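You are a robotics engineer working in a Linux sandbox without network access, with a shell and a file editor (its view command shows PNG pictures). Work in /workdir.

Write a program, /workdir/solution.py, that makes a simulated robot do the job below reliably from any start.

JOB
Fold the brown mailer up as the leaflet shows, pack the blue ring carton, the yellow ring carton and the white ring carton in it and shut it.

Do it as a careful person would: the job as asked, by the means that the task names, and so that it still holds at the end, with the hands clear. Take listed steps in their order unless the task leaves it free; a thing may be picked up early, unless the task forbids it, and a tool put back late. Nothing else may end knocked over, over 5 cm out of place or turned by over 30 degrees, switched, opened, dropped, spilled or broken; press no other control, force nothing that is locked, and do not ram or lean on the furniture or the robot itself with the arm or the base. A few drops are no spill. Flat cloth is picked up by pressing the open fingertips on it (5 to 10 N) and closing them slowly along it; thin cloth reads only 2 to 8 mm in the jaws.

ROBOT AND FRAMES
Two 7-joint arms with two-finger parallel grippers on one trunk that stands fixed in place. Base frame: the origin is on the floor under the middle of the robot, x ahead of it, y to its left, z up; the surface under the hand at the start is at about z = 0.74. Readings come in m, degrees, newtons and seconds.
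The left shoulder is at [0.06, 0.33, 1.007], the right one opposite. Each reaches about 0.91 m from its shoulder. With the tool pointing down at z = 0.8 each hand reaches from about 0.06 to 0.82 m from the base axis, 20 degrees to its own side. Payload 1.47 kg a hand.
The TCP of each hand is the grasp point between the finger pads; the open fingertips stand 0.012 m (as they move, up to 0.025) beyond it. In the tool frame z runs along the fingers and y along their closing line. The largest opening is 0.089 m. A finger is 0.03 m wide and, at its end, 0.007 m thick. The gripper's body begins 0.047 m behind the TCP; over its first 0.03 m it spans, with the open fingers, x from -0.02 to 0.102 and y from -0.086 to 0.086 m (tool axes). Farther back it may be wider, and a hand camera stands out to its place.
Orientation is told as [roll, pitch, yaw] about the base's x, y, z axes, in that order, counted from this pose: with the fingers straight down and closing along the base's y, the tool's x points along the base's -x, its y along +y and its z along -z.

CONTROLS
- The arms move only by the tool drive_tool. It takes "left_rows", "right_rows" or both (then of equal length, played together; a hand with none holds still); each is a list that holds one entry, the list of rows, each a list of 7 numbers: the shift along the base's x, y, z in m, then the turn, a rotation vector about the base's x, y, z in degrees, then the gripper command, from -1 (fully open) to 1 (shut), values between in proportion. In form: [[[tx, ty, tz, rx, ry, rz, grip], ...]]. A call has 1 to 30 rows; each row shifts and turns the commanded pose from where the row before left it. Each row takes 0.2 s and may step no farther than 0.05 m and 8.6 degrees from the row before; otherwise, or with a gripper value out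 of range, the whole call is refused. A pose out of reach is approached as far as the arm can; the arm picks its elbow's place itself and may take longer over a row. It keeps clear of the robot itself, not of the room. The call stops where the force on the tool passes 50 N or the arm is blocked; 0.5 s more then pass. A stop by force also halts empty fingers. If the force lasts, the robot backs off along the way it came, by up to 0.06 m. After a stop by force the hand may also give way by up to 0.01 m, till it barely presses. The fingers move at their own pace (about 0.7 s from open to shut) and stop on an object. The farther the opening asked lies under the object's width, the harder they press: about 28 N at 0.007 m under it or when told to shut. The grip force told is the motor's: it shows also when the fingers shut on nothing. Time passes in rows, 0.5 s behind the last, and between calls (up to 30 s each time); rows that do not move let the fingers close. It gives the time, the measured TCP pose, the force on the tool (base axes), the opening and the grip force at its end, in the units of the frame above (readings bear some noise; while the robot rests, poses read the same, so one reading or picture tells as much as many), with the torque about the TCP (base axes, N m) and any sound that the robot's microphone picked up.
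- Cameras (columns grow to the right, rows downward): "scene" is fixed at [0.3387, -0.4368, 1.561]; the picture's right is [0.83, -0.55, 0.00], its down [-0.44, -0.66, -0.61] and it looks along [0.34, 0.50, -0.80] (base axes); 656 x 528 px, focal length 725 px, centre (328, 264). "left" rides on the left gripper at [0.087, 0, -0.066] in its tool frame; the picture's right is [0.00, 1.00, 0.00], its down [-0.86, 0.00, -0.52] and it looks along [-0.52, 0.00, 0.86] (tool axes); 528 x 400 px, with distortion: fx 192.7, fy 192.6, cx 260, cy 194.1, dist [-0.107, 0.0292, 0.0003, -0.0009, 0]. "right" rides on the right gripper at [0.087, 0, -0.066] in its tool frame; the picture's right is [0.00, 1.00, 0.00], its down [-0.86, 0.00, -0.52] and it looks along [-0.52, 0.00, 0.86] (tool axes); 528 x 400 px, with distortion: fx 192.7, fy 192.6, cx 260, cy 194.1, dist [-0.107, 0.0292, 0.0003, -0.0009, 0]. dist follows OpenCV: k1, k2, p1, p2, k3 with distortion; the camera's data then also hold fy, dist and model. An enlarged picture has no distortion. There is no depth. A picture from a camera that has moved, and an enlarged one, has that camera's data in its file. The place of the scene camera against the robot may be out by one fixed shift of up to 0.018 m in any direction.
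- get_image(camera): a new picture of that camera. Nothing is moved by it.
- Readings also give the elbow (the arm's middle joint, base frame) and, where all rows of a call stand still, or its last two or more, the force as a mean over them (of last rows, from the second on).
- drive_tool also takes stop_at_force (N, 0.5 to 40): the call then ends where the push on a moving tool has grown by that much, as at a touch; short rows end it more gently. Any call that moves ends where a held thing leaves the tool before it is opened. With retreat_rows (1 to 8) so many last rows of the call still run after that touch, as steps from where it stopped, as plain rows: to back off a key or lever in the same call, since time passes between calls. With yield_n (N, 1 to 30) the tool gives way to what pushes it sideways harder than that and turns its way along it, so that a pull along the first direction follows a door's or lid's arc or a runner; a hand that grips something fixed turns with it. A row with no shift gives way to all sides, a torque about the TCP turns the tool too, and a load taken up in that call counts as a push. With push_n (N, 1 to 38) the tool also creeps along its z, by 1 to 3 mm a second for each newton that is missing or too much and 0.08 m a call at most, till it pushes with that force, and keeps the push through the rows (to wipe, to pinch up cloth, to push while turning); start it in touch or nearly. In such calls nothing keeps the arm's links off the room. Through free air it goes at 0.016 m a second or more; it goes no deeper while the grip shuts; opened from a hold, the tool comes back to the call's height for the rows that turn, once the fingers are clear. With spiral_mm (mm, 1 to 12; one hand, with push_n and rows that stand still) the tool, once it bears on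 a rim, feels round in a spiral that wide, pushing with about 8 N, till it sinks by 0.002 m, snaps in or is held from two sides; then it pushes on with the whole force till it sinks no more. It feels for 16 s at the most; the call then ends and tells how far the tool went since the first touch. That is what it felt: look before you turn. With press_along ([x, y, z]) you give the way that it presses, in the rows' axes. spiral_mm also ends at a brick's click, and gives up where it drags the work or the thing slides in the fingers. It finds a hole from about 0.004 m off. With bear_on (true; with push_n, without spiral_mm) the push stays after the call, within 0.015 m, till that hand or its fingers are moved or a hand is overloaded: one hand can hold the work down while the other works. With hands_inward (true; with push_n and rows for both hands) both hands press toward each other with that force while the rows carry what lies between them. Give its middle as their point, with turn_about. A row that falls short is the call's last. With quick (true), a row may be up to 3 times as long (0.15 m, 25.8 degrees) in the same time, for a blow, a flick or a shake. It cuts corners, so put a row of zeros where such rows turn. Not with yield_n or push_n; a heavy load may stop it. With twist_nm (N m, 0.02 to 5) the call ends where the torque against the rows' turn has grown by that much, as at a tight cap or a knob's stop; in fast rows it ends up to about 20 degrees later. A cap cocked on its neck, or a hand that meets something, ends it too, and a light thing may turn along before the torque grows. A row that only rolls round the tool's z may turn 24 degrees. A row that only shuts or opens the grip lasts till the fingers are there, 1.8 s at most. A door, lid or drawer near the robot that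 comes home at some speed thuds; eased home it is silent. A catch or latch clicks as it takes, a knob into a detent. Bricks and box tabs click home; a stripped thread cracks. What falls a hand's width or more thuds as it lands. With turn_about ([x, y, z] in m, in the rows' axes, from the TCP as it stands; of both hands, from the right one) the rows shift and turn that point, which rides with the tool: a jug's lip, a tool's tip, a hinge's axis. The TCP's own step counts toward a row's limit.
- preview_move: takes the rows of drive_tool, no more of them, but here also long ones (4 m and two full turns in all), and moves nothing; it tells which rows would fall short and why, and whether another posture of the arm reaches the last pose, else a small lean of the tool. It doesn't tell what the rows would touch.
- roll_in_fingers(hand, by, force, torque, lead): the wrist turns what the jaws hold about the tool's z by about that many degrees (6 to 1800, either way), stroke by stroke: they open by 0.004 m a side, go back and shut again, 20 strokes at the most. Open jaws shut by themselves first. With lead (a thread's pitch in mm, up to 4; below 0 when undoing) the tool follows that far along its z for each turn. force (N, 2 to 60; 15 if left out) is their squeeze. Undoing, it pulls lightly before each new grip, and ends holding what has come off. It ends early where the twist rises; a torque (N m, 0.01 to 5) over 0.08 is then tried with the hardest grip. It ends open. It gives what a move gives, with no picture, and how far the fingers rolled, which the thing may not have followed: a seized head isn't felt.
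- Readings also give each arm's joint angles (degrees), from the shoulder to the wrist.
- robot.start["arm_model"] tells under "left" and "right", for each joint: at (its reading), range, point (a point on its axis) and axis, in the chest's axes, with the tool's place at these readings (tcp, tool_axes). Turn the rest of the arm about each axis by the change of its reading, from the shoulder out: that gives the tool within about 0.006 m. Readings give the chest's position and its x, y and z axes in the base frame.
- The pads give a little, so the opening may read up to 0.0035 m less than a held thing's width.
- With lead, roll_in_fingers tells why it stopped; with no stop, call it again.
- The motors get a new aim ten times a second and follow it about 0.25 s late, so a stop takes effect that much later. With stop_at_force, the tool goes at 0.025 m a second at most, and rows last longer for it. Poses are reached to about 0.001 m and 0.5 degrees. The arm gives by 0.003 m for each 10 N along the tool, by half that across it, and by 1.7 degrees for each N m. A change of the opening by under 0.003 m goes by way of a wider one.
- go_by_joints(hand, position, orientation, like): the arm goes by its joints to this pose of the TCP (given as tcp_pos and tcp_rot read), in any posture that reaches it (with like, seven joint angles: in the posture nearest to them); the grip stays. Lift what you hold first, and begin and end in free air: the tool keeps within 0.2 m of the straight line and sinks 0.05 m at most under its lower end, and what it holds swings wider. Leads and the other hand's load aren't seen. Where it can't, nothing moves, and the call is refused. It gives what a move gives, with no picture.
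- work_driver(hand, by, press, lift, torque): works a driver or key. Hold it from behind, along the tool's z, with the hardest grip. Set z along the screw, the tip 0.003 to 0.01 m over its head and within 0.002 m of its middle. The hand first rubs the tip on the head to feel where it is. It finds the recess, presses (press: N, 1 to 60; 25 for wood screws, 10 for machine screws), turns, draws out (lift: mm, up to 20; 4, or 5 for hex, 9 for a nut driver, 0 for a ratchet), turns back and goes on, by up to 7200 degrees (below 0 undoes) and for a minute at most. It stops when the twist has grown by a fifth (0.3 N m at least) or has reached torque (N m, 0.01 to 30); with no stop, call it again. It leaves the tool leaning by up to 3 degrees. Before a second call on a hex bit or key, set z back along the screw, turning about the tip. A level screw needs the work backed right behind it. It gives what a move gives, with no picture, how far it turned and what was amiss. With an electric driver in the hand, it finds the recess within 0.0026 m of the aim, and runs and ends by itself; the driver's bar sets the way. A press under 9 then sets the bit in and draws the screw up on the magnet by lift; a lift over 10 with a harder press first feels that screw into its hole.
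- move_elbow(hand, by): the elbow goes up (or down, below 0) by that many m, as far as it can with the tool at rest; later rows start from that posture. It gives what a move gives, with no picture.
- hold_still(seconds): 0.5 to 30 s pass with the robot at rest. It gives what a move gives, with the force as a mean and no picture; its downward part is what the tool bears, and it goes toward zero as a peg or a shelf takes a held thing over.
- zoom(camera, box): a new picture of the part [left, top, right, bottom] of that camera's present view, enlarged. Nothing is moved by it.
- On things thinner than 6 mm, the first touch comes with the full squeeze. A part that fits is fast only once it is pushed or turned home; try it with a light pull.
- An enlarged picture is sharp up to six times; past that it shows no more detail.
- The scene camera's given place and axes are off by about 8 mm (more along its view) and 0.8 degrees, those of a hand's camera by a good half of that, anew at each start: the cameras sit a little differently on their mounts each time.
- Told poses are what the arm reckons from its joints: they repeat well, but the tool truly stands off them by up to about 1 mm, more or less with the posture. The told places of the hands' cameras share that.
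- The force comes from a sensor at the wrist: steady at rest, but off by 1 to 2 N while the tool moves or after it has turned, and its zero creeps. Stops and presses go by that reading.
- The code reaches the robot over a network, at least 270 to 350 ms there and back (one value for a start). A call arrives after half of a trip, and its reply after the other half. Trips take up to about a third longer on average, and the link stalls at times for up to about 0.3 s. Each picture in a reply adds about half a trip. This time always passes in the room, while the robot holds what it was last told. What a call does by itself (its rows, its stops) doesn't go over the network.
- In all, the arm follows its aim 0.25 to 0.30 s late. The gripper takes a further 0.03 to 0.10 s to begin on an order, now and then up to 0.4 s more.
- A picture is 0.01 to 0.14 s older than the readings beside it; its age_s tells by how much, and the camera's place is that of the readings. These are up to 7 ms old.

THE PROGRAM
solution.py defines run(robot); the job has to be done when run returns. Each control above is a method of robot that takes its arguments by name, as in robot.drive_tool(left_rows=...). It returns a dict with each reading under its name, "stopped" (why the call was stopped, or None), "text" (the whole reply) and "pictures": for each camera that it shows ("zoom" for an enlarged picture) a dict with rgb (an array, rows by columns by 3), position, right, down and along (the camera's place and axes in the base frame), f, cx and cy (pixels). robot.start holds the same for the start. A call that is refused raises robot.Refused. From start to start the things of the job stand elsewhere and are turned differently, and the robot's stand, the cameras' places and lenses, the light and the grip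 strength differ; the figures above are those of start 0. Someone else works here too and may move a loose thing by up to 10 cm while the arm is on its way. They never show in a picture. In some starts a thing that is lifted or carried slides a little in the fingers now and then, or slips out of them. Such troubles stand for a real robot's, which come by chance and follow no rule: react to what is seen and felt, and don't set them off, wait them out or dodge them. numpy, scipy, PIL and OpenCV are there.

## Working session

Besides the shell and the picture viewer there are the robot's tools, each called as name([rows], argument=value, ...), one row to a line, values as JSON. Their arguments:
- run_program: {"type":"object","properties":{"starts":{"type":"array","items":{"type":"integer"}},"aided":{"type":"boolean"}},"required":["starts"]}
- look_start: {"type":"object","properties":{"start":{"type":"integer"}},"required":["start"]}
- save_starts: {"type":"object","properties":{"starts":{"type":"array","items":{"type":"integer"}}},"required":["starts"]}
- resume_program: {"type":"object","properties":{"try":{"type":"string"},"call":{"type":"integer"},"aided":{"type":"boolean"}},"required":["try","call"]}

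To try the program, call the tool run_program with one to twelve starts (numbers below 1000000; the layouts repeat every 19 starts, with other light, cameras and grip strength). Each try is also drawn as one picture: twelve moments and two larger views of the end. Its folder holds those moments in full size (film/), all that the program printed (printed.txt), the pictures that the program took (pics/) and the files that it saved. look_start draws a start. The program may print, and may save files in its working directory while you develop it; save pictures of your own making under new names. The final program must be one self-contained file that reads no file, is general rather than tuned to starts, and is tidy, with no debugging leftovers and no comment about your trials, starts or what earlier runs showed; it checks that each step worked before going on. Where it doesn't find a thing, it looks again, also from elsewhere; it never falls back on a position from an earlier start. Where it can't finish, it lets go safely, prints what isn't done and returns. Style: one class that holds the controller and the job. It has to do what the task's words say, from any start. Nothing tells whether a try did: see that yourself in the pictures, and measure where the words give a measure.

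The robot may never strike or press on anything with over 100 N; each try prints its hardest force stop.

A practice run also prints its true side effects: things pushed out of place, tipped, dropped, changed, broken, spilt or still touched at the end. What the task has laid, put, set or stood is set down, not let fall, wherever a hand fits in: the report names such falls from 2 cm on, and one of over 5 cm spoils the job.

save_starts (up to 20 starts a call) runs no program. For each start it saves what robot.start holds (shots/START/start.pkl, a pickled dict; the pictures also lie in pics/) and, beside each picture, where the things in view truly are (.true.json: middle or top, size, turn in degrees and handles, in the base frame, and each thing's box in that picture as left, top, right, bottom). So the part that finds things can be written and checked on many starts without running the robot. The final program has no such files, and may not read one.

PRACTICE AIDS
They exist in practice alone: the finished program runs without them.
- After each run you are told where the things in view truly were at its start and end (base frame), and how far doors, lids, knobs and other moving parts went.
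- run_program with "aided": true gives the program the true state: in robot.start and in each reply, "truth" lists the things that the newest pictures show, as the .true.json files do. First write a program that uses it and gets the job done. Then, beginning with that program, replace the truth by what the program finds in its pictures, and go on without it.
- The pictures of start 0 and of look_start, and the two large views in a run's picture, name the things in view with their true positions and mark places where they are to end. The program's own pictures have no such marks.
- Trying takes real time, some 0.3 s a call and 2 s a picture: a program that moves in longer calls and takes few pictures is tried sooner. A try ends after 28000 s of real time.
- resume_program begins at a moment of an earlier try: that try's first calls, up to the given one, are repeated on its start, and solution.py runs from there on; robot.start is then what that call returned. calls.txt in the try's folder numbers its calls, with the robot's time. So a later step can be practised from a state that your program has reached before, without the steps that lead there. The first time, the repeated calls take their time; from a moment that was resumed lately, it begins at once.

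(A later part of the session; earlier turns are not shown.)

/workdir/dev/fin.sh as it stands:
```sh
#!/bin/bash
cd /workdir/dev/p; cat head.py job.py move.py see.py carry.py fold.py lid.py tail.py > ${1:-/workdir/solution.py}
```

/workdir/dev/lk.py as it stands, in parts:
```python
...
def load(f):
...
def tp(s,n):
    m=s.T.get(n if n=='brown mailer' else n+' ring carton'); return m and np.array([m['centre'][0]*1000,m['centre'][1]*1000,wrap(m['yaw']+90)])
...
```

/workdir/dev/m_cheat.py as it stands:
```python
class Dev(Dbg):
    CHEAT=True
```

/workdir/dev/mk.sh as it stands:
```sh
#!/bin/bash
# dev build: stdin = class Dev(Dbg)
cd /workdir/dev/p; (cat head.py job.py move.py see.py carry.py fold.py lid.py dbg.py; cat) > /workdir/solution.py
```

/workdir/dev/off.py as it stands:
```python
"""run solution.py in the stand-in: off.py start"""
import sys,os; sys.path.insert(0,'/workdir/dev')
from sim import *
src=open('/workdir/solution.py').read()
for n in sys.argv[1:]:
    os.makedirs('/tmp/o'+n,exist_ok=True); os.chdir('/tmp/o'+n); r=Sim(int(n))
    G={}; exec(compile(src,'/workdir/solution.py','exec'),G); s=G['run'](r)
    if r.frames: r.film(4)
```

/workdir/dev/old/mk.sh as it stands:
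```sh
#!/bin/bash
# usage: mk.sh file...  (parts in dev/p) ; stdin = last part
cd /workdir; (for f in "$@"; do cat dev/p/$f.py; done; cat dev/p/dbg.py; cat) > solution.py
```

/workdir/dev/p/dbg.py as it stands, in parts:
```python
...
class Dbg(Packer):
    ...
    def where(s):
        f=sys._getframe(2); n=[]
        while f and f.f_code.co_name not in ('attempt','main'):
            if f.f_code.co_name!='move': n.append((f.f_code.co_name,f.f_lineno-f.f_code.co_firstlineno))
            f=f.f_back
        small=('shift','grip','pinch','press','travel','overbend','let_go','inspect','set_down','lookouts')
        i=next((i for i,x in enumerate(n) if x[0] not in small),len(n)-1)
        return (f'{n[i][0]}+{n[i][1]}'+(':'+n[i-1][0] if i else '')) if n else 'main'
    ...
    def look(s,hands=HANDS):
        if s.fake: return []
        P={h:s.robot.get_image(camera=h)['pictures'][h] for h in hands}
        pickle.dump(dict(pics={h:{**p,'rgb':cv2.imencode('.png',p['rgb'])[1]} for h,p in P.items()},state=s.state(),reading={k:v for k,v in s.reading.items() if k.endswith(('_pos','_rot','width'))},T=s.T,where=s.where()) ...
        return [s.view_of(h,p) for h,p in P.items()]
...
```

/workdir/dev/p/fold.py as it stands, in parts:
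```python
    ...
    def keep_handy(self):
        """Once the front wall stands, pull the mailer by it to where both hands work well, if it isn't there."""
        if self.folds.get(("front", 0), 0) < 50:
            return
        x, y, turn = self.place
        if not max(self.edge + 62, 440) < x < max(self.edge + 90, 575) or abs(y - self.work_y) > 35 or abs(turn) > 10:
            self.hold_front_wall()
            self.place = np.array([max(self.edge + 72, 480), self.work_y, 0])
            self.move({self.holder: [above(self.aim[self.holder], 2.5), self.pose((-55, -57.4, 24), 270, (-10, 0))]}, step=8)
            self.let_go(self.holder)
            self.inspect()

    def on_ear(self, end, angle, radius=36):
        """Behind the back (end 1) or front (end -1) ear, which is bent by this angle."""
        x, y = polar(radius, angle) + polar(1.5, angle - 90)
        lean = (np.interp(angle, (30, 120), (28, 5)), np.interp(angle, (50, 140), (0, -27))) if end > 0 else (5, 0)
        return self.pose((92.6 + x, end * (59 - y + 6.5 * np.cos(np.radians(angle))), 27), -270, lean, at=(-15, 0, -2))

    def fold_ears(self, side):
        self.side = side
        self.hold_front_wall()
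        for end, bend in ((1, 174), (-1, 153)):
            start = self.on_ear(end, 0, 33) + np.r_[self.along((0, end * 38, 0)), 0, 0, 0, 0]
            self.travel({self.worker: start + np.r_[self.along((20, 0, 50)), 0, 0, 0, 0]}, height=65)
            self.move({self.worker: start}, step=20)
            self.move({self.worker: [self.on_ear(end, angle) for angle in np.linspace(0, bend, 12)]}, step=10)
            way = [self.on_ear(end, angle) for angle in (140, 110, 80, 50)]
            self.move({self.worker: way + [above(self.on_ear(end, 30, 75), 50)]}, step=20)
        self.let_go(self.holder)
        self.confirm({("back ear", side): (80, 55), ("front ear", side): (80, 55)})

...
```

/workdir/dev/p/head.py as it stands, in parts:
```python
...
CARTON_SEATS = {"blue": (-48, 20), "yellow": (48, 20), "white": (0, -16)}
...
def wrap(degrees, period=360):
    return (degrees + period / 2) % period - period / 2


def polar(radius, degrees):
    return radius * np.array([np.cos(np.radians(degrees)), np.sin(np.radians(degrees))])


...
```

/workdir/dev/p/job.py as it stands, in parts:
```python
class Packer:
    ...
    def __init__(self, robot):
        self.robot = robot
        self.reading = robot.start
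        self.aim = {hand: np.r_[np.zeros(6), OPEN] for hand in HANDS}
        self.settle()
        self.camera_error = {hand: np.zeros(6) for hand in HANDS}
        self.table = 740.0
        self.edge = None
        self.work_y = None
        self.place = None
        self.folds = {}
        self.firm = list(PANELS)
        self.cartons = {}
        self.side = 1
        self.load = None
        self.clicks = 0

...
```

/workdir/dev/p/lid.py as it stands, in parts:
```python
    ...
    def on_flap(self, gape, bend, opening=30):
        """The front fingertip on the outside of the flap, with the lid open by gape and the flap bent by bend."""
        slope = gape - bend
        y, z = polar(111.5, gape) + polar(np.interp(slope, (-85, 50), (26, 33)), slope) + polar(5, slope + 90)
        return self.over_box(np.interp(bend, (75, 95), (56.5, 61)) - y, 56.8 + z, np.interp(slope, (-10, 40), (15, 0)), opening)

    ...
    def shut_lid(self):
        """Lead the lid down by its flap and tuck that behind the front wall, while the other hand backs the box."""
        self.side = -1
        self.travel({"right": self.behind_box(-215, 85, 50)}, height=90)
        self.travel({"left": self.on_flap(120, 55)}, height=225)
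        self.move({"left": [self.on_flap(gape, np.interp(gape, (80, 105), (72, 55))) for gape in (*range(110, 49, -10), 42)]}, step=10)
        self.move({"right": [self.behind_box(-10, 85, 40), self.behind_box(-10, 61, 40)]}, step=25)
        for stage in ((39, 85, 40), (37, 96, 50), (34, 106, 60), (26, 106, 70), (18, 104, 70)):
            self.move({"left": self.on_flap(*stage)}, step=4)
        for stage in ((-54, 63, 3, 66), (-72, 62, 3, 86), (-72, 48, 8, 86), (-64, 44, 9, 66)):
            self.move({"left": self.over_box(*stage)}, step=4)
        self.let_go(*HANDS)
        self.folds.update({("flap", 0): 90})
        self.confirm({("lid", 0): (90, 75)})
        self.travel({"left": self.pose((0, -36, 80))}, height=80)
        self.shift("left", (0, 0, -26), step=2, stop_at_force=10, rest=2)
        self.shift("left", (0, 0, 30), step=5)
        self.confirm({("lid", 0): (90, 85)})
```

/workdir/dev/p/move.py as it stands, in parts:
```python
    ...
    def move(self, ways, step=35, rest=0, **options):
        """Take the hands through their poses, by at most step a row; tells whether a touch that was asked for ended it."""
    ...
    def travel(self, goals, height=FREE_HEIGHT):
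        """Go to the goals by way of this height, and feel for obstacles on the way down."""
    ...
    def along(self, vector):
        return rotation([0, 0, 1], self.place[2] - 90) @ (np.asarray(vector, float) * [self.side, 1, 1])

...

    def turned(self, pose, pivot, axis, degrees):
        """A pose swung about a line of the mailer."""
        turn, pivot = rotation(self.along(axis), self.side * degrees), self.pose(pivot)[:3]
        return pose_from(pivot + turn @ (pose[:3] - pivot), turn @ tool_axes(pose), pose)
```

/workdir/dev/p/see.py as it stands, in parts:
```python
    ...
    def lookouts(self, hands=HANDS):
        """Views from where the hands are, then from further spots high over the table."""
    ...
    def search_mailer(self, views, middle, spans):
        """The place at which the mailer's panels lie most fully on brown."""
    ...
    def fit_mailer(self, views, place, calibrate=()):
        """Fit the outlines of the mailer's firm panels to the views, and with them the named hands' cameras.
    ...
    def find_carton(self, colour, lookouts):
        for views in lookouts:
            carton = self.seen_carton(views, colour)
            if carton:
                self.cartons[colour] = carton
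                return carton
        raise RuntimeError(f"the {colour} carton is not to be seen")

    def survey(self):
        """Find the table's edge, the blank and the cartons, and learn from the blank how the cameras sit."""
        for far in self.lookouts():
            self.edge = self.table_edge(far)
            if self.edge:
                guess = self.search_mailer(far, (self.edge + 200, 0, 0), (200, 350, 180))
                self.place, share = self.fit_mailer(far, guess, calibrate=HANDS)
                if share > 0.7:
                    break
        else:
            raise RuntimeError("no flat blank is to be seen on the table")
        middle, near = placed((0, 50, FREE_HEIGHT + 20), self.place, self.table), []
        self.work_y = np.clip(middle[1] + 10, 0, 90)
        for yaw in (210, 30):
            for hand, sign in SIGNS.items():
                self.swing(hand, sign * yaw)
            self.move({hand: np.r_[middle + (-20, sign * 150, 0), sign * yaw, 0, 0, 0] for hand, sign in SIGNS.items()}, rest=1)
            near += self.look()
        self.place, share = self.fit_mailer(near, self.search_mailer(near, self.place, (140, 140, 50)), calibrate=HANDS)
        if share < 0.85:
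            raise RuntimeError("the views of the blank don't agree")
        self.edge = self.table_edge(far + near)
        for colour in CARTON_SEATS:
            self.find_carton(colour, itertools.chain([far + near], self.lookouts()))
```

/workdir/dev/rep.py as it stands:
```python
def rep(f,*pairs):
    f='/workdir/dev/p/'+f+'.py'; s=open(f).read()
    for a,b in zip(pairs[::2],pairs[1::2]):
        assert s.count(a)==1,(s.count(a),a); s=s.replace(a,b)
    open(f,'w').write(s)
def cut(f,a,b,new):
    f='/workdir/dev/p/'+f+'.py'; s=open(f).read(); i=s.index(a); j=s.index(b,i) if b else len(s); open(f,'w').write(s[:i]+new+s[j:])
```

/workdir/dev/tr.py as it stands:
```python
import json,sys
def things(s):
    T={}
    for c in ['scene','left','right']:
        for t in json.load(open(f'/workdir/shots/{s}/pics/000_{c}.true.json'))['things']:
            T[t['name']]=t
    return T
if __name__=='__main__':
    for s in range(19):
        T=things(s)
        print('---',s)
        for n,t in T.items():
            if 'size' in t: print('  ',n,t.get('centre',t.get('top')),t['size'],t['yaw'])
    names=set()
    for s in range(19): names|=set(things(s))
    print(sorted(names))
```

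```bash
cd /workdir/dev && awk '/== raise and roll the left/{f=1} f{print} /TROUBLE/{if(f)exit}' /tmp/o1/log.txt | cut -c1-230; echo; awk '/== raise and roll the left/{f=1} f{print} /== raise and roll the right/{exit}' /workdir/runs/035_start9/log.txt | cut -c1-200
```

```text
== raise and roll the left side wall 124
125 hold_front_wall+1:travel t285 R(55 -66 75)f(0 0 0)w49.9 M(0 0 2)0/0 
126 hold_front_wall+1:travel t289 R(55 -66 24)f(0 0 0)w49.9 
127 hold_front_wall+2 t290 R(55 -58 24)f(0 0 0)w3.3 M(0 0 2)0/0 F=89 B=73 
128 hold_front_wall+3:pinch t291 R(55 -57 24)f(0 0 0)w2.8 
129 hold_front_wall+4:shift t293 R(55 -58 24)f(0 -1 5)w2.9 M(0 0 2)-0/0 
130 lift_side_wall+5:travel t294 L(-199 -34 155)f(0 0 0) 
132 lift_side_wall+5:travel t300 L(-264 -3 70)f(0 0 0)w59.9 M(-1 0 2)0/0 B=75  !NEAR-flask/leftpouter=-21 flask/leftpouter=0
133 lift_side_wall+5:travel t304 L(-264 -3 5)f(0 0 0)w59.9  !NEAR-flask/leftpouter=-19 flask/leftpouter=0
134 lift_side_wall+6 t306 R(58 -57 29)f(0 0 0)w2.9 M(0 0 13)0/6 Ro=5  !NEAR-flask/leftpouter=-19 flask/leftpouter=0
135 lift_side_wall+7 t307 L(-250 -3 8)f(-3 0 0)w59.6 M(3 0 10)-0/4 F=88 Lo=2 Ro=4  !NEAR-flask/leftpouter=-22 flask/leftpouter=0
136 lift_side_wall+8 t311 L(-141 -3 84)f(-1 0 1)w59.9 R(56 -57 22)f(1 0 0)w2.9 M(1 0 2)-0/0 F=90 Lfe=88 Lo=75 Lt=22 Li=9 Ro=0 
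137 make_first_side_wall+5 t313 L(-252 -3 120)f(0 0 0)w59.9 M(0 0 2)0/0 Lfe=86 Lo=36 Lt=11 Li=2 
138 square_walls+3:travel t316 L(-98 7 120)f(0 0 0)w30.0 M(-1 0 2)0/1 
139 square_walls+3:travel t320 L(-98 7 30)f(0 0 0)w30.0 Lo=35 
140 square_walls+4 t322 L(-93 7 30)f(0 0 0)w3.0 M(-1 0 2)-0/1 Lfe=91 Lbe=91 Rfe=84 
141 square_walls+5:pinch t323 L(-93 7 30)f(-1 0 0)w2.9 
142 square_walls+6:shift t326 L(-93 1 8)f(-1 -3 16)w2.8 M(0 1 2)-0/0 B=91 
143 hold_height+6:shift t327 L(-93 1 6)f(-1 -4 18)w2.8 B=93 Lo=30 
144 square_walls+8:grip t328 L(-93 1 6)f(-1 -4 17)w2.9 R(55 -57 21)f(0 0 0)w29.8 Lo=28 
145 square_walls+9:travel t330 L(-93 1 6)f(0 -3 17)w2.8 R(12 -2 70)f(0 0 0)w7.0 Lo=26 
146 square_walls+9:travel t334 L(-93 1 6)f(0 -3 16)w2.8 R(12 -2 6)f(0 0 0)w7.0 F=91 Lo=25 
147 square_walls+10:press t336 L(-93 1 6)f(0 -3 16)w2.9 R(12 -2 6)f(-4 5 39)w7.0 
148 square_walls+10:press t338 L(-93 1 5)f(0 -3 16)w2.9 R(12 -2 6)f(-2 2 30)w6.9 
149 square_walls+12 t339 L(-93 1 6)f(0 0 -7)w2.8 R(12 -2 6)f(-1 2 29)w6.9 
150 hold_height+6:shift t341 L(-93 1 7)f(0 0 -10)w2.9 R(12 -2 6)f(-1 2 29)w6.9 F=89 B=92 Lo=32 
151 hold_height+6:shift t342 L(-93 1 8)f(0 0 -10)w2.9 R(12 -2 6)f(-1 2 29)w6.9 F=88 B=91 
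152 square_walls+14:let_go t344 R(12 -2 8)f(0 0 3)w6.9 M(0 1 4)-0/1 
153 square_walls+14:let_go t345 R(12 -3 8)f(0 -1 3)w29.9 M(0 2 4)0/1 lid=-17  !lid/rightmouter=2
154 square_walls+14:let_go t347 R(12 -2 85)f(0 0 0)w30.0 M(0 1 6)-0/0 
155 square_walls+15:travel t349 R(204 -26 155)f(0 0 0)w30.0 
157 square_walls+15:travel t355 R(97 2 80)f(0 0 0)w30.0 M(0 1 5)-0/0 
158 square_walls+15:travel t359 R(97 2 18)f(0 0 0)w30.0 
159 square_walls+16 t360 R(93 2 18)f(0 0 0)w10.0 F=87 Rfe=86 Rbe=86 
160 square_walls+17:press t363 R(93 2 3)f(-3 4 22)w10.1 M(-1 1 3)-0/1 Ro=1 
161 square_walls+17:press t364 R(93 2 3)f(-1 2 22)w10.1 
162 square_walls+18:pinch t366 R(92 2 3)f(-2 1 22)w2.9 M(-1 1 2)-0/1 Lo=33 Rfe=90 Rbe=90 
163 make_first_side_wall+7:grip t367 L(-93 1 13)f(0 0 0)w10.0 R(92 2 3)f(-2 1 22)w2.9 M(-1 1 2)-0/0 Lfe=87 Lbe=87 
164 make_first_side_wall+8:travel t369 L(-130 -3 110)f(0 0 0)w60.0 R(92 2 3)f(-3 1 22)w2.9 Lfe=86 Lbe=84 
165 confirm+3:inspect t371 L(-199 -34 155)f(0 0 0)w59.9 R(204 -26 155)f(0 0 0)w2.9 M(112 -29 149)1/3 F=83 B=86 lid=-16 Lfe=78 Lo=37 Lt=10 Li=1 Ro=-1 
166 make_first_side_wall+14:travel t372 L(-258 -3 110)f(0 0 0)w59.9 M(0 0 149)-0/3  !REACH left[7]=1
167 make_first_side_wall+14:travel t377 L(-258 -3 14)f(0 0 0)w59.9 M(0 0 147)-0/3 F=81 B=83 
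168 make_first_side_wall+15 t381 L(-145 -4 84)f(-8 -1 0)w59.4 R(98 1 155)f(8 1 0)w4.4 M(13 0 148)0/2 Lfe=90 Lbe=90 Lo=90 Lt=11 Rfe=99 Rbe=99  !Li/leftbody=0 Lo/leftmouter=9
169 roll_side_wall+3 t384 L(-83 -3 55)f(0 0 0)w59.9 M(133 52 2)10/0 F=73 B=73 Lfe=86 Lbe=84 Lo=41 Rfe=84 Rbe=84  !Lo/leftmouter=11 NEAR-leaflet/tuck=-19
170 roll_side_wall+4 t389 L(-92 -3 13)f(0 0 0)w9.8 M(146 58 2)11/0 Lt=9  !Li/leftmlink=0 Li/leftmouter=1
171 roll_side_wall+5:grip t391 L(-92 -3 13)f(0 0 0) 
TROUBLE the inner wall did not go down

== raise and roll the left side wall 167
168 hold_front_wall+1:travel t371 R(55 -65 75)f(0 0 0)w50.0 M(-1 1 1)1/0 B=68 
169 hold_front_wall+1:travel t374 R(54 -66 25)f(0 0 0)w50.0 
170 hold_front_wall+2 t375 R(55 -57 25)f(0 0 0)w2.7 M(0 1 2)1/0 F=90 
171 hold_front_wall+3:pinch t377 R(55 -57 25)f(0 0 1)w2.7 
172 hold_front_wall+4:shift t378 R(55 -56 25)f(1 -1 7)w2.7 M(-1 1 1)1/0 
173 lift_side_wall+4:travel t379 L(-201 -25 155)f(0 0 0) R(54 -56 25)f(1 -2 8)w2.7 
175 lift_side_wall+4:travel t387 L(-265 -3 70)f(0 0 0)w59.9 
176 lift_side_wall+4:travel t391 L(-265 -3 5)f(0 0 0)w59.9 
177 lift_side_wall+5 t392 R(58 -57 29)f(0 0 1)w2.7 M(1 1 12)1/6 Ro=6 
178 lift_side_wall+6 t394 L(-250 -3 8)f(-4 0 0)w59.7 M(3 1 12)-0/6 
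179 lift_side_wall+7 t398 L(-140 -3 84)f(-1 0 0)w59.9 R(55 -56 25)f(3 -1 6)w3.2 M(1 2 1)-0/0 Lfe=89 Lbe=87 Lo=84 Lt=7 Li=6 Ro=1 
180 make_first_side_wall+5 t400 L(-252 -4 120)f(0 0 0)w59.9 M(0 2 1)1/0 Lfe=86 Lt=1 Li=1 
181 square_walls+3:travel t402 L(-98 6 120)f(0 0 0)w30.0 M(-1 2 2)1/0 Lbe=81 Lo=39 
182 square_walls+3:travel t407 L(-98 6 30)f(0 0 0)w30.0 M(-1 2 1)1/0 
183 square_walls+4 t409 L(-93 6 30)f(-1 1 0)w3.2 Lfe=90 Lbe=90 
184 square_walls+5:pinch t410 L(-93 6 31)f(0 1 0)w3.2 
185 square_walls+6:press t413 L(-90 5 10)f(0 0 26)w3.2 M(1 2 1)-0/0 F=92 B=89 Lfe=92 Lbe=91 
186 square_walls+7:grip t415 L(-90 5 9)f(0 0 23)w3.2 R(54 -58 22)f(0 0 0)w30.0 M(1 2 2)-0/0 B=91 
187 square_walls+8:travel t417 L(-91 5 8)f(1 1 22)w3.2 R(12 -2 70)f(0 0 0)w8.1 
188 square_walls+8:travel t420 L(-90 5 8)f(0 0 22)w3.2 R(11 -2 6)f(0 0 0)w8.1 
189 square_walls+9:press t422 L(-91 5 8)f(1 1 21)w3.2 R(11 -1 5)f(1 -5 28) M(1 2 1)-0/0 B=92 
190 square_walls+9:press t424 L(-91 5 8)f(0 1 21)w3.2 R(11 -1 5)f(1 -2 27) 
191 square_walls+11 t426 L(-91 4 8)f(1 3 -1)w3.2 R(11 -1 5)f(1 -3 28) Lfe=90 Lbe=90 
192 square_walls+15:shift t427 L(-92 4 11)f(1 3 -1)w3.2 R(11 -1 5)f(1 -3 28) F=89 B=88 
193 square_walls+16:let_go t429 R(10 0 7)f(1 0 1) M(1 2 3)-0/1 
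194 square_walls+16:let_go t430 R(10 0 7)f(-1 0 2)w29.7 lid=-15 
195 square_walls+16:let_go t432 R(11 -1 85)f(0 0 0)w30.0 M(1 2 4)-0/0 
196 square_walls+17:travel t434 R(200 -35 155)f(0 1 0)w30.0 
198 square_walls+17:travel t442 R(97 2 80)f(-1 2 0)w30.0 
199 square_walls+17:travel t446 R(97 2 17)f(0 0 0)w30.0 
200 square_walls+18 t447 R(93 2 18)f(0 0 0)w10.0 Rfe=87 Rbe=87 
201 square_walls+19:press t450 R(92 2 3)f(2 -3 18)w10.0 M(1 2 3)-0/1 
202 square_walls+19:press t452 R(92 2 3)f(3 -3 22)w10.5 M(0 2 3)-0/1 
203 square_walls+20:pinch t453 R(91 3 3)f(0 -1 20)w3.2 M(1 2 3)-0/1 Rfe=93 Rbe=93 
204 make_first_side_wall+7:grip t454 L(-91 4 15)f(0 0 0)w10.0 R(91 3 3)f(0 -1 19)w3.2 M(1 2 2)-0/0 Lfe=87 Lbe=87 
205 make_first_side_wall+8:travel t458 L(-259 -4 111)f(0 0 0)w60.5 R(91 3 3)f(-1 0 19)w3.2 M(1 2 2)1/0 
206 make_first_side_wall+8:travel t463 L(-258 -4 14)f(0 0 0)w60.5 R(91 3 3)f(1 -1 20)w3.2 
207 make_first_side_wall+9 t466 L(-141 -3 85)f(-1 0 0)w59.9 R(91 3 3)f(0 0 19)w3.2 Lfe=89 Lbe=89 Lo=85 Lt=4 Li=3 
208 roll_side_wall+3 t469 L(-83 -4 56)f(-1 0 2)w60.8 R(91 3 3)f(1 -1 20)w3.2 M(1 2 1)1/0 Lfe=90 Lbe=90 Lo=90 Lt=72 Li=12 
209 roll_side_wall+4 t474 L(-89 -4 17)f(5 0 6)w16.7 R(91 3 3)f(-1 0 19)w3.2 M(0 2 1)1/0 Lo=89 Lt=77 Li=92 
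210 roll_side_wall+5:grip t476 L(-90 -4 18)f(4 -1 7)w15.1 R(91 3 3)f(-1 0 19)w3.2 Lt=74 Li=98 
211 roll_side_wall+8 t478 L(-92 -4 17)f(4 1 2)w9.2 R(91 3 3)f(-1 0 19)w3.2 Lo=90 Li=107 
212 roll_side_wall+12:grip t480 L(-93 -4 17)f(1 0 0)w12.7 R(91 3 3)f(-1 -1 19)w3.2 M(0 2 2)1/0 Lt=78 Li=101 
213 roll_side_wall+13 t483 L(-92 27 24)f(2 -1 0)w10.5 R(91 3 3)f(-1 0 19)w3.2 M(0 3 2)-0/0 Lt=82 Li=97  [click, click]
214 roll_side_wall+14:press t486 L(-92 27 14)f(1 1 20)w10.0 R(91 3 3)f(-1 1 19)w3.2 M(0 3 1)-0/0 Lt=89 Li=91 
215 roll_side_wall+14:press t487 L(-92 27 14)f(1 -1 23)w10.0 R(91 3 3)f(-2 1 18)w3.2 Lt=91 Li=90 
216 roll_side_wall+15 t489 L(-93 26 23)f(2 0 -1)w10.5 R(91 3 3)f(-1 0 19)w3.2 M(0 3 3)1/1 Lt=90 
217 roll_side_wall+16 t491 L(-93 -4 24)f(0 0 0)w30.5 R(91 3 3)f(-1 0 19)w3.2 M(0 3 2)1/0 Lt=89 
218 roll_side_wall+17:let_go t493 L(-93 -5 26)f(0 0 0)w30.5 R(91 2 3)f(0 0 1)w3.2 M(0 2 2)1/0 
219 roll_side_wall+17:let_go t494 L(-93 -5 26)f(0 0 0)w30.5 R(91 3 3)f(-1 0 2)w30.0 M(1 2 1)1/0 Rfe=84 Rbe=80 
220 roll_side_wall+17:let_go t495 L(-94 -5 85)f(0 0 0)w30.5 R(91 2 84)f(0 0 0)w30.0 
221 confirm+3:inspect t497 L(-201 -26 156)f(0 0 0)w30.5 R(200 -35 154)f(0 0 1)w30.0 
  fit (479.4 -0.1 1.7) q0.99 err(-0.6 -0.1 -0.3)
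  fold ('outer', -1) 90 true 89.5
  fold ('top', -1) 90 true 88.6
  fold ('inner', -1) 90 true 90.6
== raise and roll the right side wall 223
```

```bash
cd /workdir/dev && python - <<'E'
import json,glob
for n in range(19):
    fs=sorted(glob.glob(f'/workdir/shots/{n}/pics/*.true.json')+glob.glob(f'/workdir/shots/{n}/*.true.json'))
    T={}
    for f in fs:
        d=json.load(open(f)); d=d['things'] if isinstance(d,dict) else d
        for t in d: T[t['name']]=t
    print(n,' | '.join(f"{k.split()[0] if 'carton' in k else k[:14]} {t['centre'][0]*1000:.0f} {t['centre'][1]*1000:.0f}"+(f" {t['yaw']+90:.0f}" if k=='brown mailer' else '') for k,t in T.items() if 'centre' in t and not k.startswith('brown mailer ')))
E
head -c 600 /tmp/o1/states.txt | tail -c 100; grep -o "'work_y': [0-9.]*" /tmp/o1/states.txt | tail -1; cat wide.py
```

```text
0 brown mailer 505 -10 25 | blue 482 283 | yellow 588 339 | white 727 -226 | steel flask 615 505
1 brown mailer 365 43 -12 | blue 539 316 | yellow 363 286 | white 405 -338
2 brown mailer 593 -113 -37 | blue 501 346 | yellow 633 158 | white 475 -361
3 brown mailer 552 73 -20 | blue 597 442 | yellow 537 354 | white 590 -293
4 brown mailer 602 -201 106 | blue 499 282 | yellow 707 187 | white 514 -432
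5 brown mailer 550 38 0 | blue 608 414 | yellow 652 272 | white 548 -255
6 brown mailer 590 48 145 | blue 700 361 | yellow 530 318 | white 583 -233
7 brown mailer 566 217 -31 | blue 553 499 | yellow 759 316 | white 695 -135 | steel flask 665 605
8 brown mailer 675 -36 142 | blue 593 309 | yellow 771 264 | white 580 -287
9 brown mailer 613 -125 221 | blue 454 315 | yellow 600 251 | white 595 -439 | steel flask 615 405
10 brown mailer 555 104 3 | blue 788 429 | yellow 699 334 | white 665 -198
11 brown mailer 569 -108 50 | blue 622 238 | yellow 756 249 | white 739 -365 | pink wax ring 600 885 | sprue base 615 640 | steel flask 615 455 | pattern block 600 835
12 brown mailer 573 36 35 | blue 723 304 | yellow 601 381 | white 645 -299
13 brown mailer 584 -22 -24 | blue 662 249 | yellow 819 181 | white 574 -379 | steel flask 665 405
14 brown mailer 603 130 -64 | blue 753 283 | yellow 562 310 | white 598 -275
15 brown mailer 554 15 -13 | blue 542 297 | yellow 755 246 | white 796 -273
16 brown mailer 498 74 -1 | blue 582 338 | yellow 723 434 | white 572 -263 | steel flask 615 555
17 brown mailer 520 -53 2 | blue 551 239 | yellow 675 116 | white 726 -304
18 brown mailer 571 66 -30 | blue 546 335 | yellow 716 325 | white 631 -203
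 ear', 1), ('back ear', 1), ('wing', 1), ('outer', 1), ('top', 1), ('inner', 1)], 'cartons': {}, 'si'work_y': 42.604
"""how far right the arm's links stood at the end of each call of a run"""
import sys,glob; sys.path.insert(0,'/workdir/dev')
from sim import *
d=sys.argv[1] if len(sys.argv)>1 else sorted(glob.glob('/workdir/runs/*'))[-1]
st=pickle.load(open('/workdir/shots/16/start.pkl','rb')); a=Arm(st['arm_model']['right']); last=None
for i,l in enumerate(open(d+'/rec.txt')):
    p,r,q=eval(l)[1]; a.q=np.radians(q); w=min(min(x[1],y[1])-rr for x,y,rr in a.caps())
    if last is None or abs(np.array(q)-last).max()>25: print(i,np.round(p,2),np.round(r),np.round(q),f'{w:.3f}'); last=q
```

```bash
cd /workdir/dev && grep -n -i 'flask' sim.py | cut -c1-260
```

```text
76:        fy=T['steel flask']['centre'][1] if 'steel flask' in T else next(y for y in np.arange(.405,.8,.05) if all(np.hypot(T[c+' ring carton']['centre'][0]-edge-.233,T[c+' ring carton']['centre'][1]-y)>.15 for c in ('blue','yellow')))
77:        body+=f'<geom name="flask" type="cylinder" size=".056 .0675" pos="{edge+.233} {fy} .8075" margin=".012" gap=".012"/><geom name="leaflet" type="box" size=".005 .5 .3" pos="{edge+.483} 0 .74" euler="0 15 0" margin=".012" gap=".012"/>'
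116:            if {a,b}&{'flask','leaflet'}: s.note('NEAR-'+a+'/'+b,-1000*d.contact[i].dist)
```

```bash
cd /workdir/dev && python - <<'E'
import json,glob,pickle,re
from types import SimpleNamespace
R={}
for d in sorted(glob.glob('/workdir/runs/035_start*')):
    n=int(d.split('start')[1])
    fs=sorted(glob.glob(d+'/look*.pkl'))
    if fs:
        T=pickle.load(open(fs[-1],'rb'))['T']
        if 'steel flask' in T: R[n%19]=[round(1000*v) for v in T['steel flask']['centre'][:2]]
for f in glob.glob('/workdir/shots/*/**/*.true.json',recursive=True):
    n=int(f.split('/')[3]); d=json.load(open(f)); d=d['things'] if isinstance(d,dict) else d
    for t in d:
        if t['name']=='steel flask': R[n%19]=[round(1000*v) for v in t['centre'][:2]]
print(sorted(R.items()))
E
ls /workdir/runs | tail -16; df -h /workdir | tail -1
```

```text
[(0, [615, 505]), (1, [465, 455]), (2, [615, 455]), (4, [615, 405]), (6, [665, 505]), (7, [665, 605]), (8, [715, 505]), (9, [615, 405]), (10, [665, 555]), (11, [615, 455]), (13, [665, 405]), (14, [665, 505]), (15, [665, 505]), (16, [615, 555]), (17, [615, 405]), (18, [665, 555])]
031_start16
032_start16
033_start16
035_start1
035_start10
035_start11
035_start13
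035_start14
035_start15
035_start16
035_start4
035_start6
035_start7
035_start8
035_start9
036_start1
/dev/vda        252G  2.3G   79G   3% /
```

```bash
cd /workdir/dev && export OMP_NUM_THREADS=1 OPENBLAS_NUM_THREADS=1 && python - <<'E'
from rep import *
rep('see','''        self.work_y = np.clip(middle[1] + 10, 0, 90)
''','',
'''        for colour in CARTON_SEATS:
            self.find_carton(colour, itertools.chain([far + near], self.lookouts()))
''','''        ys = [self.find_carton(colour, itertools.chain([far + near], self.lookouts())).place[1] for colour in CARTON_SEATS]
        self.work_y = np.clip((min(ys) + max(ys)) / 2, 0, 90)
''')
rep('job','self.work_y = None','self.work_y = 0')
rep('dbg','if s.fake: return []','if s.fake: return [None]')
E
sed -i "76s/.*/        fy={0:505,1:455,2:455,4:405,6:505,7:605,8:505,9:405,10:555,11:455,13:405,14:505,15:505,16:555,17:405,18:555}.get(n%19,505)\/1000/" sim.py; sed -n 64,72p sim.py | cut -c1-200
./mk.sh < m_cheat.py; (python off.py 1 >/tmp/a1 2>&1 &  python off.py 8 >/tmp/a8 2>&1; wait); for n in 1 8; do echo "--- $n"; tail -3 /tmp/a$n; grep -E 'REACH|TROUBLE|EXC|FOLDS|NEAR|keep_handy\+8' /tmp/o$n/log.txt | cut -c1-220; done
```

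```text
    <geom name="{h}box" type="box" size=".013 .018 .02" pos="-.045 0 -.103" rgba=".3 .3 .3 1"/><geom name="{h}cam" type="box" size=".0135 .015 .0125" pos=".094 0 -.082" euler="0 -31 0" rgba=".3 .3 .3 
    <geom name="{h}stalk" type="capsule" size=".006" fromto=".035 0 -.125 .085 0 -.09" rgba=".3 .3 .3 1"/></body>{f}</body>'''
class Refused(Exception): pass
class Sim:
    Refused=Refused
    def __init__(s,start=16,pose=None,edge=None,cartons=True):
        global MESH; MESH=[]
        st=pickle.load(open(f'/workdir/shots/{start}/start.pkl','rb')); T=things(start); s.edge=edge=edge or EDGE[start%19]-.008
        body=mailer()+hand('left')+hand('right')
--- 1
    fy={0:505,1:455,2:455,4:405,6:505,7:605,8:505,9:405,10:555,11:455,13:405,14:505,15:505,16:555,17:405,18:555}.get(n%19,505)/1000
                                                                                                                     ~^~~
TypeError: not all arguments converted during string formatting
10 pick+2:travel t27 L(-299 102 12)f(0 0 0)w63.9  !NEAR-flask/leftpouter=-22 flask/leftpouter=0
84 keep_handy+8 t201 L(-55 -58 24)f(0 0 0)w2.9 M(0 0 2)0/0 
132 lift_side_wall+5:travel t300 L(-264 -3 70)f(0 0 0)w59.9 M(-1 0 2)0/0 B=75  !NEAR-flask/leftpouter=-21 flask/leftpouter=0
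133 lift_side_wall+5:travel t304 L(-264 -3 5)f(0 0 0)w59.9  !NEAR-flask/leftpouter=-19 flask/leftpouter=0
134 lift_side_wall+6 t306 R(58 -57 29)f(0 0 0)w2.9 M(0 0 13)0/6 Ro=5  !NEAR-flask/leftpouter=-19 flask/leftpouter=0
135 lift_side_wall+7 t307 L(-250 -3 8)f(-3 0 0)w59.6 M(3 0 10)-0/4 F=88 Lo=2 Ro=4  !NEAR-flask/leftpouter=-22 flask/leftpouter=0
166 make_first_side_wall+14:travel t372 L(-258 -3 110)f(0 0 0)w59.9 M(0 0 149)-0/3  !REACH left[7]=1
169 roll_side_wall+3 t384 L(-83 -3 55)f(0 0 0)w59.9 M(133 52 2)10/0 F=73 B=73 Lfe=86 Lbe=84 Lo=41 Rfe=84 Rbe=84  !Lo/leftmouter=11 NEAR-leaflet/tuck=-19
TROUBLE the inner wall did not go down
184 keep_handy+8 t421 R(55 -57 24)f(0 0 0)w2.8 M(-1 0 2)0/1 
194 lift_side_wall+5:travel t438 L(-264 -3 70)f(0 0 0)w59.9  !NEAR-flask/leftpouter=-18 flask/leftpouter=0
195 lift_side_wall+5:travel t441 L(-264 -3 5)f(0 0 0)w59.9 M(0 0 2)0/0  !NEAR-flask/leftpouter=-15 flask/leftpouter=0
196 lift_side_wall+6 t443 R(58 -57 29)f(0 0 0)w2.9 M(1 0 12)0/5 Ro=5  !NEAR-flask/leftpouter=-15 flask/leftpouter=0
197 lift_side_wall+7 t445 L(-249 -3 8)f(0 0 0)w59.9 M(2 0 10)0/4 F=88 Ro=4  !NEAR-flask/leftpouter=-18 flask/leftpouter=0
230 make_first_side_wall+14:travel t513 L(-258 -3 110)f(0 0 0)w59.9 M(0 0 149)-0/3  !REACH left[1, 7]=51
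231 make_first_side_wall+14:travel t518 L(-258 -3 14)f(0 0 0)w59.9 lid=-16  !REACH left[1, 7]=48
233 roll_side_wall+3 t525 L(-83 -3 55)f(0 0 0)w59.9 M(130 50 2)8/0 F=73 B=74 Lfe=86 Lbe=84 Lo=41 Rfe=84 Rbe=84  !Lo/leftmouter=14 NEAR-leaflet/tuck=-13
TROUBLE the inner wall did not go down
248 keep_handy+8 t562 R(55 -57 24)f(0 0 0)w2.8 M(-1 0 2)0/1 
258 lift_side_wall+5:travel t579 L(-264 -3 70)f(0 0 0)w59.9 M(0 0 2)0/0 B=74  !NEAR-flask/leftpouter=-17 flask/leftpouter=0
259 lift_side_wall+5:travel t582 L(-264 -3 5)f(0 0 0)w59.9 M(0 0 2)0/0  !NEAR-flask/leftpouter=-15 flask/leftpouter=0
260 lift_side_wall+6 t584 R(58 -57 29)f(0 0 0)w2.9 M(1 0 12)0/5 Ro=5  !NEAR-flask/leftpouter=-15 flask/leftpouter=0
261 lift_side_wall+7 t586 L(-249 -3 8)f(0 0 0)w59.9 M(2 0 10)0/4 F=88 Ro=4  !NEAR-flask/leftpouter=-18 flask/leftpouter=0
293 make_first_side_wall+14:travel t653 L(-258 -3 110)f(0 0 0)w59.9 M(0 0 148)-0/4  !REACH left[1, 7]=51
294 make_first_side_wall+14:travel t657 L(-258 -3 14)f(0 0 0)w59.9 M(0 0 148)-0/4  !REACH left[1, 7]=48 REACH left[7]=4
296 roll_side_wall+3 t664 L(-83 -3 55)f(0 0 0)w59.9 M(131 53 2)10/0 F=73 B=74 Lfe=86 Lbe=84 Lo=41 Rfe=84 Rbe=84  !Lo/leftmouter=14 NEAR-leaflet/tuck=-13
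TROUBLE the inner wall did not go down
311 keep_handy+8 t701 R(55 -57 24)f(0 0 0)w2.8 M(-1 0 2)0/1 
321 lift_side_wall+5:travel t718 L(-264 -3 70)f(0 0 0)w59.9  !NEAR-flask/leftpouter=-17 flask/leftpouter=0
322 lift_side_wall+5:travel t721 L(-264 -3 5)f(0 0 0)w59.9 M(0 0 2)0/0 B=74  !NEAR-flask/leftpouter=-15 flask/leftpouter=0
323 lift_side_wall+6 t723 R(58 -57 29)f(0 0 0)w2.8 M(1 0 12)0/5 Ro=5  !NEAR-flask/leftpouter=-15 flask/leftpouter=0
324 lift_side_wall+7 t725 L(-249 -3 8)f(0 0 0)w59.9 M(2 0 10)0/4 F=88 Ro=4  !NEAR-flask/leftpouter=-18 flask/leftpouter=0
358 make_first_side_wall+14:travel t795 L(-258 -3 110)f(0 0 0)w59.9 M(0 0 146)0/6  !REACH left[1, 7]=53
359 make_first_side_wall+14:travel t800 L(-258 -3 14)f(0 0 0)w59.9 M(0 0 145)0/5 B=81  !REACH left[1, 7]=49 REACH left[7]=4
361 roll_side_wall+3 t807 L(-83 -3 55)f(0 0 0)w59.9 M(137 55 2)11/0 F=73 B=74 Lfe=86 Lbe=84 Lo=41 Rfe=84 Rbe=84  !Lo/leftmouter=11 NEAR-leaflet/tuck=-14
TROUBLE the inner wall did not go down
376 keep_handy+8 t844 R(55 -57 24)f(0 0 0)w2.8 M(-1 0 2)0/1 
386 lift_side_wall+5:travel t860 L(-264 -3 70)f(0 0 0)w59.9 M(0 0 2)-0/0  !NEAR-flask/leftpouter=-17 flask/leftpouter=0
387 lift_side_wall+5:travel t864 L(-264 -3 5)f(0 0 0)w59.9 M(0 0 2)0/0  !NEAR-flask/leftpouter=-15 flask/leftpouter=0
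388 lift_side_wall+6 t866 R(58 -57 29)f(0 0 0)w2.8 M(1 0 12)0/6 B=75 Ro=5  !NEAR-flask/leftpouter=-15 flask/leftpouter=0
389 lift_side_wall+7 t867 L(-249 -3 8)f(0 0 0)w59.9 M(2 0 10)0/4 F=88 Ro=4  !NEAR-flask/leftpouter=-18 flask/leftpouter=0
423 make_first_side_wall+14:travel t937 L(-258 -3 110)f(0 0 0)w59.9 M(0 0 147)0/5  !REACH left[1, 7]=51
424 make_first_side_wall+14:travel t942 L(-258 -3 14)f(0 0 0)w59.9 M(0 0 147)0/5  !REACH left[1, 7]=48 REACH left[7]=4
426 roll_side_wall+3 t949 L(-83 -3 55)f(0 0 0)w59.9 M(137 51 2)9/0 F=73 B=74 Lfe=86 Lbe=84 Lo=41 Rfe=84 Rbe=84  !Lo/leftmouter=12 NEAR-leaflet/tuck=-13
TROUBLE the inner wall did not go down
FOLDS {'F': 73, 'B': 74, 'lid': -17, 'tuck': 0, 'Lfe': 86, 'Lbe': 84, 'Lo': 41, 'Lt': 9, 'Li': 1, 'Lw': 0, 'Rfe': 84, 'Rbe': 84, 'Ro': 0, 'Rt': 0, 'Ri': 0, 'Rw': 0}
--- 8
    fy={0:505,1:455,2:455,4:405,6:505,7:605,8:505,9:405,10:555,11:455,13:405,14:505,15:505,16:555,17:405,18:555}.get(n%19,505)/1000
                                                                                                                     ~^~~
TypeError: not all arguments converted during string formatting
12 pick+2:travel t31 L(220 265 12)f(0 0 0)w63.9  !NEAR-flask/leftmouter=-20 flask/leftmouter=0
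22 pick+2:travel t56 L(294 97 12)f(0 0 0)w63.9  !NEAR-flask/leftbox=-16 flask/leftbox=0
23 pick+3:grip t58 L(294 97 12)f(0 0 0)w37.7  !NEAR-flask/leftbox=-15 flask/leftbox=0
24 park+7 t64 L(314 408 50)f(0 0 0)w37.7 y(547 475 792 90 0)  !NEAR-flask/leftbox=-19 flask/leftbox=0
144 keep_handy+8 t342 R(55 -57 24)f(0 0 0)w2.9 M(0 0 2)0/1 
TROUBLE the inner wall did not go down
TROUBLE something is in the way of the hand
TROUBLE the fingers missed the front wall
221 keep_handy+8 t506 R(55 -57 24)f(0 0 0)w2.8 M(0 0 2)0/1 tuck=0 Lo=43 
TROUBLE the inner wall did not go down
TROUBLE something is in the way of the hand
FOLDS {'F': 73, 'B': 76, 'lid': -14, 'tuck': 1, 'Lfe': 85, 'Lbe': 84, 'Lo': 42, 'Lt': 9, 'Li': 1, 'Lw': 0, 'Rfe': 84, 'Rbe': 83, 'Ro': 0, 'Rt': 0, 'Ri': 0, 'Rw': 0}
```

```bash
cd /workdir/dev && export OMP_NUM_THREADS=1 OPENBLAS_NUM_THREADS=1 && sed -i '76s/get(n%19/get(start%19/' sim.py; cat > two.sh <<'E'
#!/bin/bash
# stand-in on pairs of starts
cd /workdir/dev; export OMP_NUM_THREADS=1 OPENBLAS_NUM_THREADS=1
for n in "$@"; do rm -f /tmp/o$n/log.txt /tmp/o$n/states.txt; done
echo "$@" | tr ' ' '\n' | xargs -P2 -I{} sh -c 'python off.py {} >/tmp/a{} 2>&1'
for n in "$@"; do echo "--- $n"; tail -1 /tmp/a$n | cut -c1-150; grep -E 'REACH|TROUBLE|EXC|NEAR|keep_handy\+8' /tmp/o$n/log.txt | cut -c1-190 | head -${H:-8}; done
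E
chmod +x two.sh; ./two.sh 1 8
```

```text
--- 1
The mailer is packed and shut.
10 pick+2:travel t27 L(-299 102 12)f(0 0 0)w63.9  !NEAR-flask/leftpouter=-22 flask/leftpouter=0
96 keep_handy+8 t229 L(-55 -58 24)f(0 0 0)w2.9 M(0 0 2)0/0 
323 shut_lid+3:travel t736 R(214 100 43)f(0 0 0)w79.9  !NEAR-leaflet/rightcam=-17 leaflet/rightcam=0
324 shut_lid+4:travel t737 L(-199 -35 155)f(0 0 0)w42.0 M(0 0 2)0/0  !NEAR-leaflet/rightcam=-17 leaflet/rightcam=0
326 shut_lid+4:travel t743 L(-10 121 225)f(0 0 0)w30.0  !NEAR-leaflet/rightcam=-17 leaflet/rightcam=0
327 shut_lid+4:travel t745 L(-10 121 186)f(0 0 0)w30.0 M(0 0 2)0/0  !NEAR-leaflet/rightcam=-17 leaflet/rightcam=0
328 shut_lid+5 t751 L(-10 -37 128)f(0 0 1)w30.0 B=91 lid=47 tuck=67  !NEAR-leaflet/rightcam=-17 leaflet/rightcam=0
329 shut_lid+6 t753 R(9 76 33)f(0 0 0)w79.9 M(0 0 2)-0/0  !NEAR-leaflet/rightcam=-12 leaflet/rightcam=0
--- 8
The mailer is packed and shut.
144 keep_handy+8 t342 R(55 -57 24)f(0 0 0)w2.9 M(0 0 2)0/1 
```

```bash
cd /workdir/dev && export OMP_NUM_THREADS=1 OPENBLAS_NUM_THREADS=1 && python - <<'E'
from rep import *
rep('fold','max(self.edge + 62, 440) < x','max(self.edge + 62, 420) < x','max(self.edge + 72, 480)','max(self.edge + 72, 450)')
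rep('lid','''        self.travel({"left": self.on_flap(120, 55)}, height=225)
        self.move({"left": [self.on_flap(gape, np.interp(gape, (80, 105), (72, 55))) for gape in (*range(110, 49, -10), 42)]}, step=10)
''','''        self.travel({"left": self.offset(self.on_flap(120, 55), (150, 0, 0))})
        self.move({"left": self.on_flap(120, 55)}, step=20)
        self.move({"left": [self.on_flap(gape, np.interp(gape, (80, 105), (72, 55))) for gape in (*range(110, 49, -10), 42)]}, step=10)
''')
rep('move','''    def turned(self''','''    def offset(self, pose, vector):
        return pose + np.r_[self.along(vector), 0, 0, 0, 0]

    def turned(self''')
rep('fold','self.on_ear(end, 0, 33) + np.r_[self.along((0, end * 38, 0)), 0, 0, 0, 0]','self.offset(self.on_ear(end, 0, 33), (0, end * 38, 0))',
 'start + np.r_[self.along((20, 0, 50)), 0, 0, 0, 0]','self.offset(start, (20, 0, 50))')
E
cat lk.py; ls /workdir/runs/035_start9/look*.pkl | wc -l
```

```text
"""load saved looks"""
import sys,pickle,glob,subprocess; sys.path.insert(0,'/workdir/dev')
subprocess.run(['/workdir/dev/fin.sh','/workdir/dev/fin.py'])
from fin import *
from PIL import Image
def load(f):
    d=pickle.load(open(f,'rb')); s=Packer.__new__(Packer); s.__dict__.update(d['state']); s.reading=d['reading']; s.load=None
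    s.place=None if s.place is None else np.array(s.place); s.aim={h:np.array(v) for h,v in s.aim.items()}; s.camera_error={h:np.array(v) for h,v in s.camera_error.items()}
    s.cartons={c:SimpleNamespace(place=np.array(p),size=z) for c,(p,z) in s.cartons.items()}
    V=[]
    for h,p in d['pics'].items():
        p['rgb']=cv2.imdecode(p['rgb'],1); v=s.view_of(h,p); v.raw=p['rgb']; V.append(v)
    s.T=d['T']; s.where=d['where']; s.name=f.split('runs/')[-1].replace('_start','_').replace('/look','/')[:-4]
    return s,V
def tp(s,n):
    m=s.T.get(n if n=='brown mailer' else n+' ring carton'); return m and np.array([m['centre'][0]*1000,m['centre'][1]*1000,wrap(m['yaw']+90)])
def F(run,n,call): return f'/workdir/runs/{run:03d}_start{n}/look{call:03d}.pkl'
def sheet(ims,cols=4,out='/workdir/view/m.png'):
    ims=list(ims); ims+=[ims[0]*0]*(-len(ims)%cols); Image.fromarray(np.vstack([np.hstack(ims[i:i+cols]) for i in range(0,len(ims),cols)])).save(out)
def crop(v,pt,r=90,size=300,tag='',im=None):
    u=project(v,np.array(pt,float)); k=size/2/r; im=cv2.warpAffine(v.raw if im is None else im,np.float32([[k,0,size/2-k*u[0]],[0,k,size/2-k*u[1]]]),(size,size),flags=cv2.INTER_CUBIC); cv2.putText(im,tag,(3,14),0,.45,(255,255,0)); return im
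fm=lambda v,d=0:'('+' '.join(f'{x:.{d}f}' for x in v)+')'
44
```

```bash
cd /workdir/dev && export OMP_NUM_THREADS=1 OPENBLAS_NUM_THREADS=1 && cat > dl.py <<'E'
from lk import *
import time
rng=np.random.default_rng(0)
for n in sys.argv[1:]:
  for f in sorted(glob.glob(f'/workdir/runs/035_start{n}/look*.pkl')):
    try: s,V=load(f)
    except Exception as e: continue
    if not s.where.startswith('locate'): continue
    t=tp(s,'brown mailer'); res=[]; t0=time.time()
    for k in range(4):
        g=t+np.r_[polar(rng.uniform(20,100),rng.uniform(0,360)),rng.uniform(-30,30)]
        p,q=s.fit_mailer(V,g); w=''
        if q<0.7: p,q=s.fit_mailer(V,s.search_mailer(V,g,(140,140,50))); w='s'
        e=abs(wrap(p-t)).max(); res.append(f'{w}{q:.2f}/{e:.0f}'+('!!' if (q>=.6)!=(e<3) else '?' if q<.6 else ''))
    print(s.name,len(V),len(s.folds),*res,f'{(time.time()-t0)/4:.1f}s')
E
(python dl.py 9 > /tmp/d1 & python dl.py 7 >/tmp/d2; wait); cat /tmp/d1 /tmp/d2
```

```text
035_9/054 2 0 s0.97/1 s0.97/1 s0.97/1 s0.97/1 0.4s
035_9/059 2 0 s0.94/1 s0.94/1 s0.94/1 s0.19/115? 0.3s
035_9/068 2 0 s0.88/2 s0.88/2 s0.88/2 s0.88/2 0.3s
035_9/071 2 0 s0.94/1 s0.94/1 s0.94/1 s0.94/1 0.3s
035_9/080 2 0 s0.85/1 s0.85/1 0.85/1 s0.85/1 0.3s
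035_9/106 2 2 s1.00/0 s1.00/0 1.00/0 s1.00/0 0.2s
035_9/127 2 3 s0.99/1 s0.99/1 s0.99/1 s0.99/1 0.3s
035_9/148 2 5 s0.99/1 s0.99/1 s0.99/1 s0.99/1 0.3s
035_9/167 2 7 s0.99/1 0.98/1 s0.99/1 s0.99/1 0.2s
035_9/223 2 10 0.99/1 0.99/1 0.98/1 0.98/1 0.1s
035_9/237 2 10 1.00/1 s1.00/1 s1.00/1 1.00/1 0.2s
035_9/251 2 10 s1.00/1 s1.00/1 s1.00/1 s1.00/1 0.2s
035_9/276 2 13 0.86/1 s1.00/0 1.00/0 s1.00/0 0.2s
035_9/292 2 13 s1.00/1 1.00/1 1.00/1 s1.00/1 0.2s
035_9/313 2 13 s1.00/1 s1.00/1 s1.00/1 s1.00/1 0.3s
035_9/322 2 13 s0.97/1 s0.97/1 s0.97/1 s0.97/1 0.3s
035_9/330 2 13 0.74/1 s1.00/0 s0.48/90? 1.00/0 0.2s
035_9/342 2 13 s1.00/1 1.00/1 s1.00/1 s1.00/1 0.2s
035_9/350 2 13 s0.45/90? s1.00/1 1.00/1 s1.00/1 0.3s
035_9/362 2 13 s1.00/1 s1.00/1 1.00/1 s1.00/1 0.3s
035_9/370 2 13 0.97/1 s0.24/164? s0.26/160? s1.00/1 0.3s
035_9/396 2 14 s0.20/124? s0.31/169? s0.17/123? 1.00/0 0.3s
035_9/416 2 15 s1.00/1 0.98/1 s1.00/1 s1.00/1 0.3s
035_9/442 2 16 s1.00/1 s1.00/1 s1.00/1 s1.00/1 0.3s
035_9/469 2 16 s1.00/1 1.00/1 s1.00/1 s1.00/1 0.2s
035_9/475 2 16 s1.00/1 s1.00/1 s1.00/1 s1.00/1 0.3s
035_7/044 2 0 s0.98/1 s0.98/1 s0.98/1 s0.98/1 0.4s
035_7/049 2 0 s0.97/1 0.97/1 s0.97/1 0.97/1 0.2s
035_7/057 2 0 s0.95/1 s0.95/1 s0.95/1 s0.95/1 0.3s
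035_7/084 2 2 s0.92/1 0.92/1 s0.92/1 s0.92/1 0.2s
035_7/105 2 3 s0.94/1 s0.94/1 0.94/1 s0.94/1 0.2s
035_7/126 2 5 s0.96/1 0.96/1 0.96/1 s0.96/1 0.2s
035_7/145 2 7 0.97/1 s0.97/1 s0.97/1 0.97/1 0.2s
035_7/202 2 10 s0.98/1 s0.98/1 s0.98/1 0.98/1 0.2s
035_7/216 2 10 0.98/0 s0.98/0 0.98/0 0.98/0 0.1s
035_7/241 2 13 1.00/1 1.00/1 s1.00/1 1.00/1 0.1s
035_7/252 2 13 0.99/1 s0.99/1 s0.99/1 0.99/1 0.2s
035_7/260 2 13 s0.51/91? s1.00/1 s1.00/1 s0.32/91? 0.3s
035_7/272 2 13 s1.00/1 s1.00/1 s1.00/1 s1.00/1 0.3s
035_7/280 2 13 s1.00/1 1.00/1 s0.52/89? s1.00/1 0.3s
035_7/292 2 13 s1.00/1 s1.00/1 s1.00/1 s0.20/134? 0.4s
035_7/300 2 13 s1.00/1 s1.00/1 s1.00/1 s1.00/1 0.4s
035_7/326 2 14 s0.23/152? s1.00/1 s1.00/1 1.00/1 0.3s
035_7/346 2 15 1.00/1 1.00/1 1.00/1 s1.00/1 0.1s
035_7/372 2 16 s1.00/1 s1.00/1 1.00/1 s1.00/1 0.3s
035_7/399 2 16 s1.00/1 s1.00/1 1.00/1 s1.00/1 0.2s
035_7/405 2 16 1.00/1 s1.00/1 0.78/2 s1.00/1 0.2s
```

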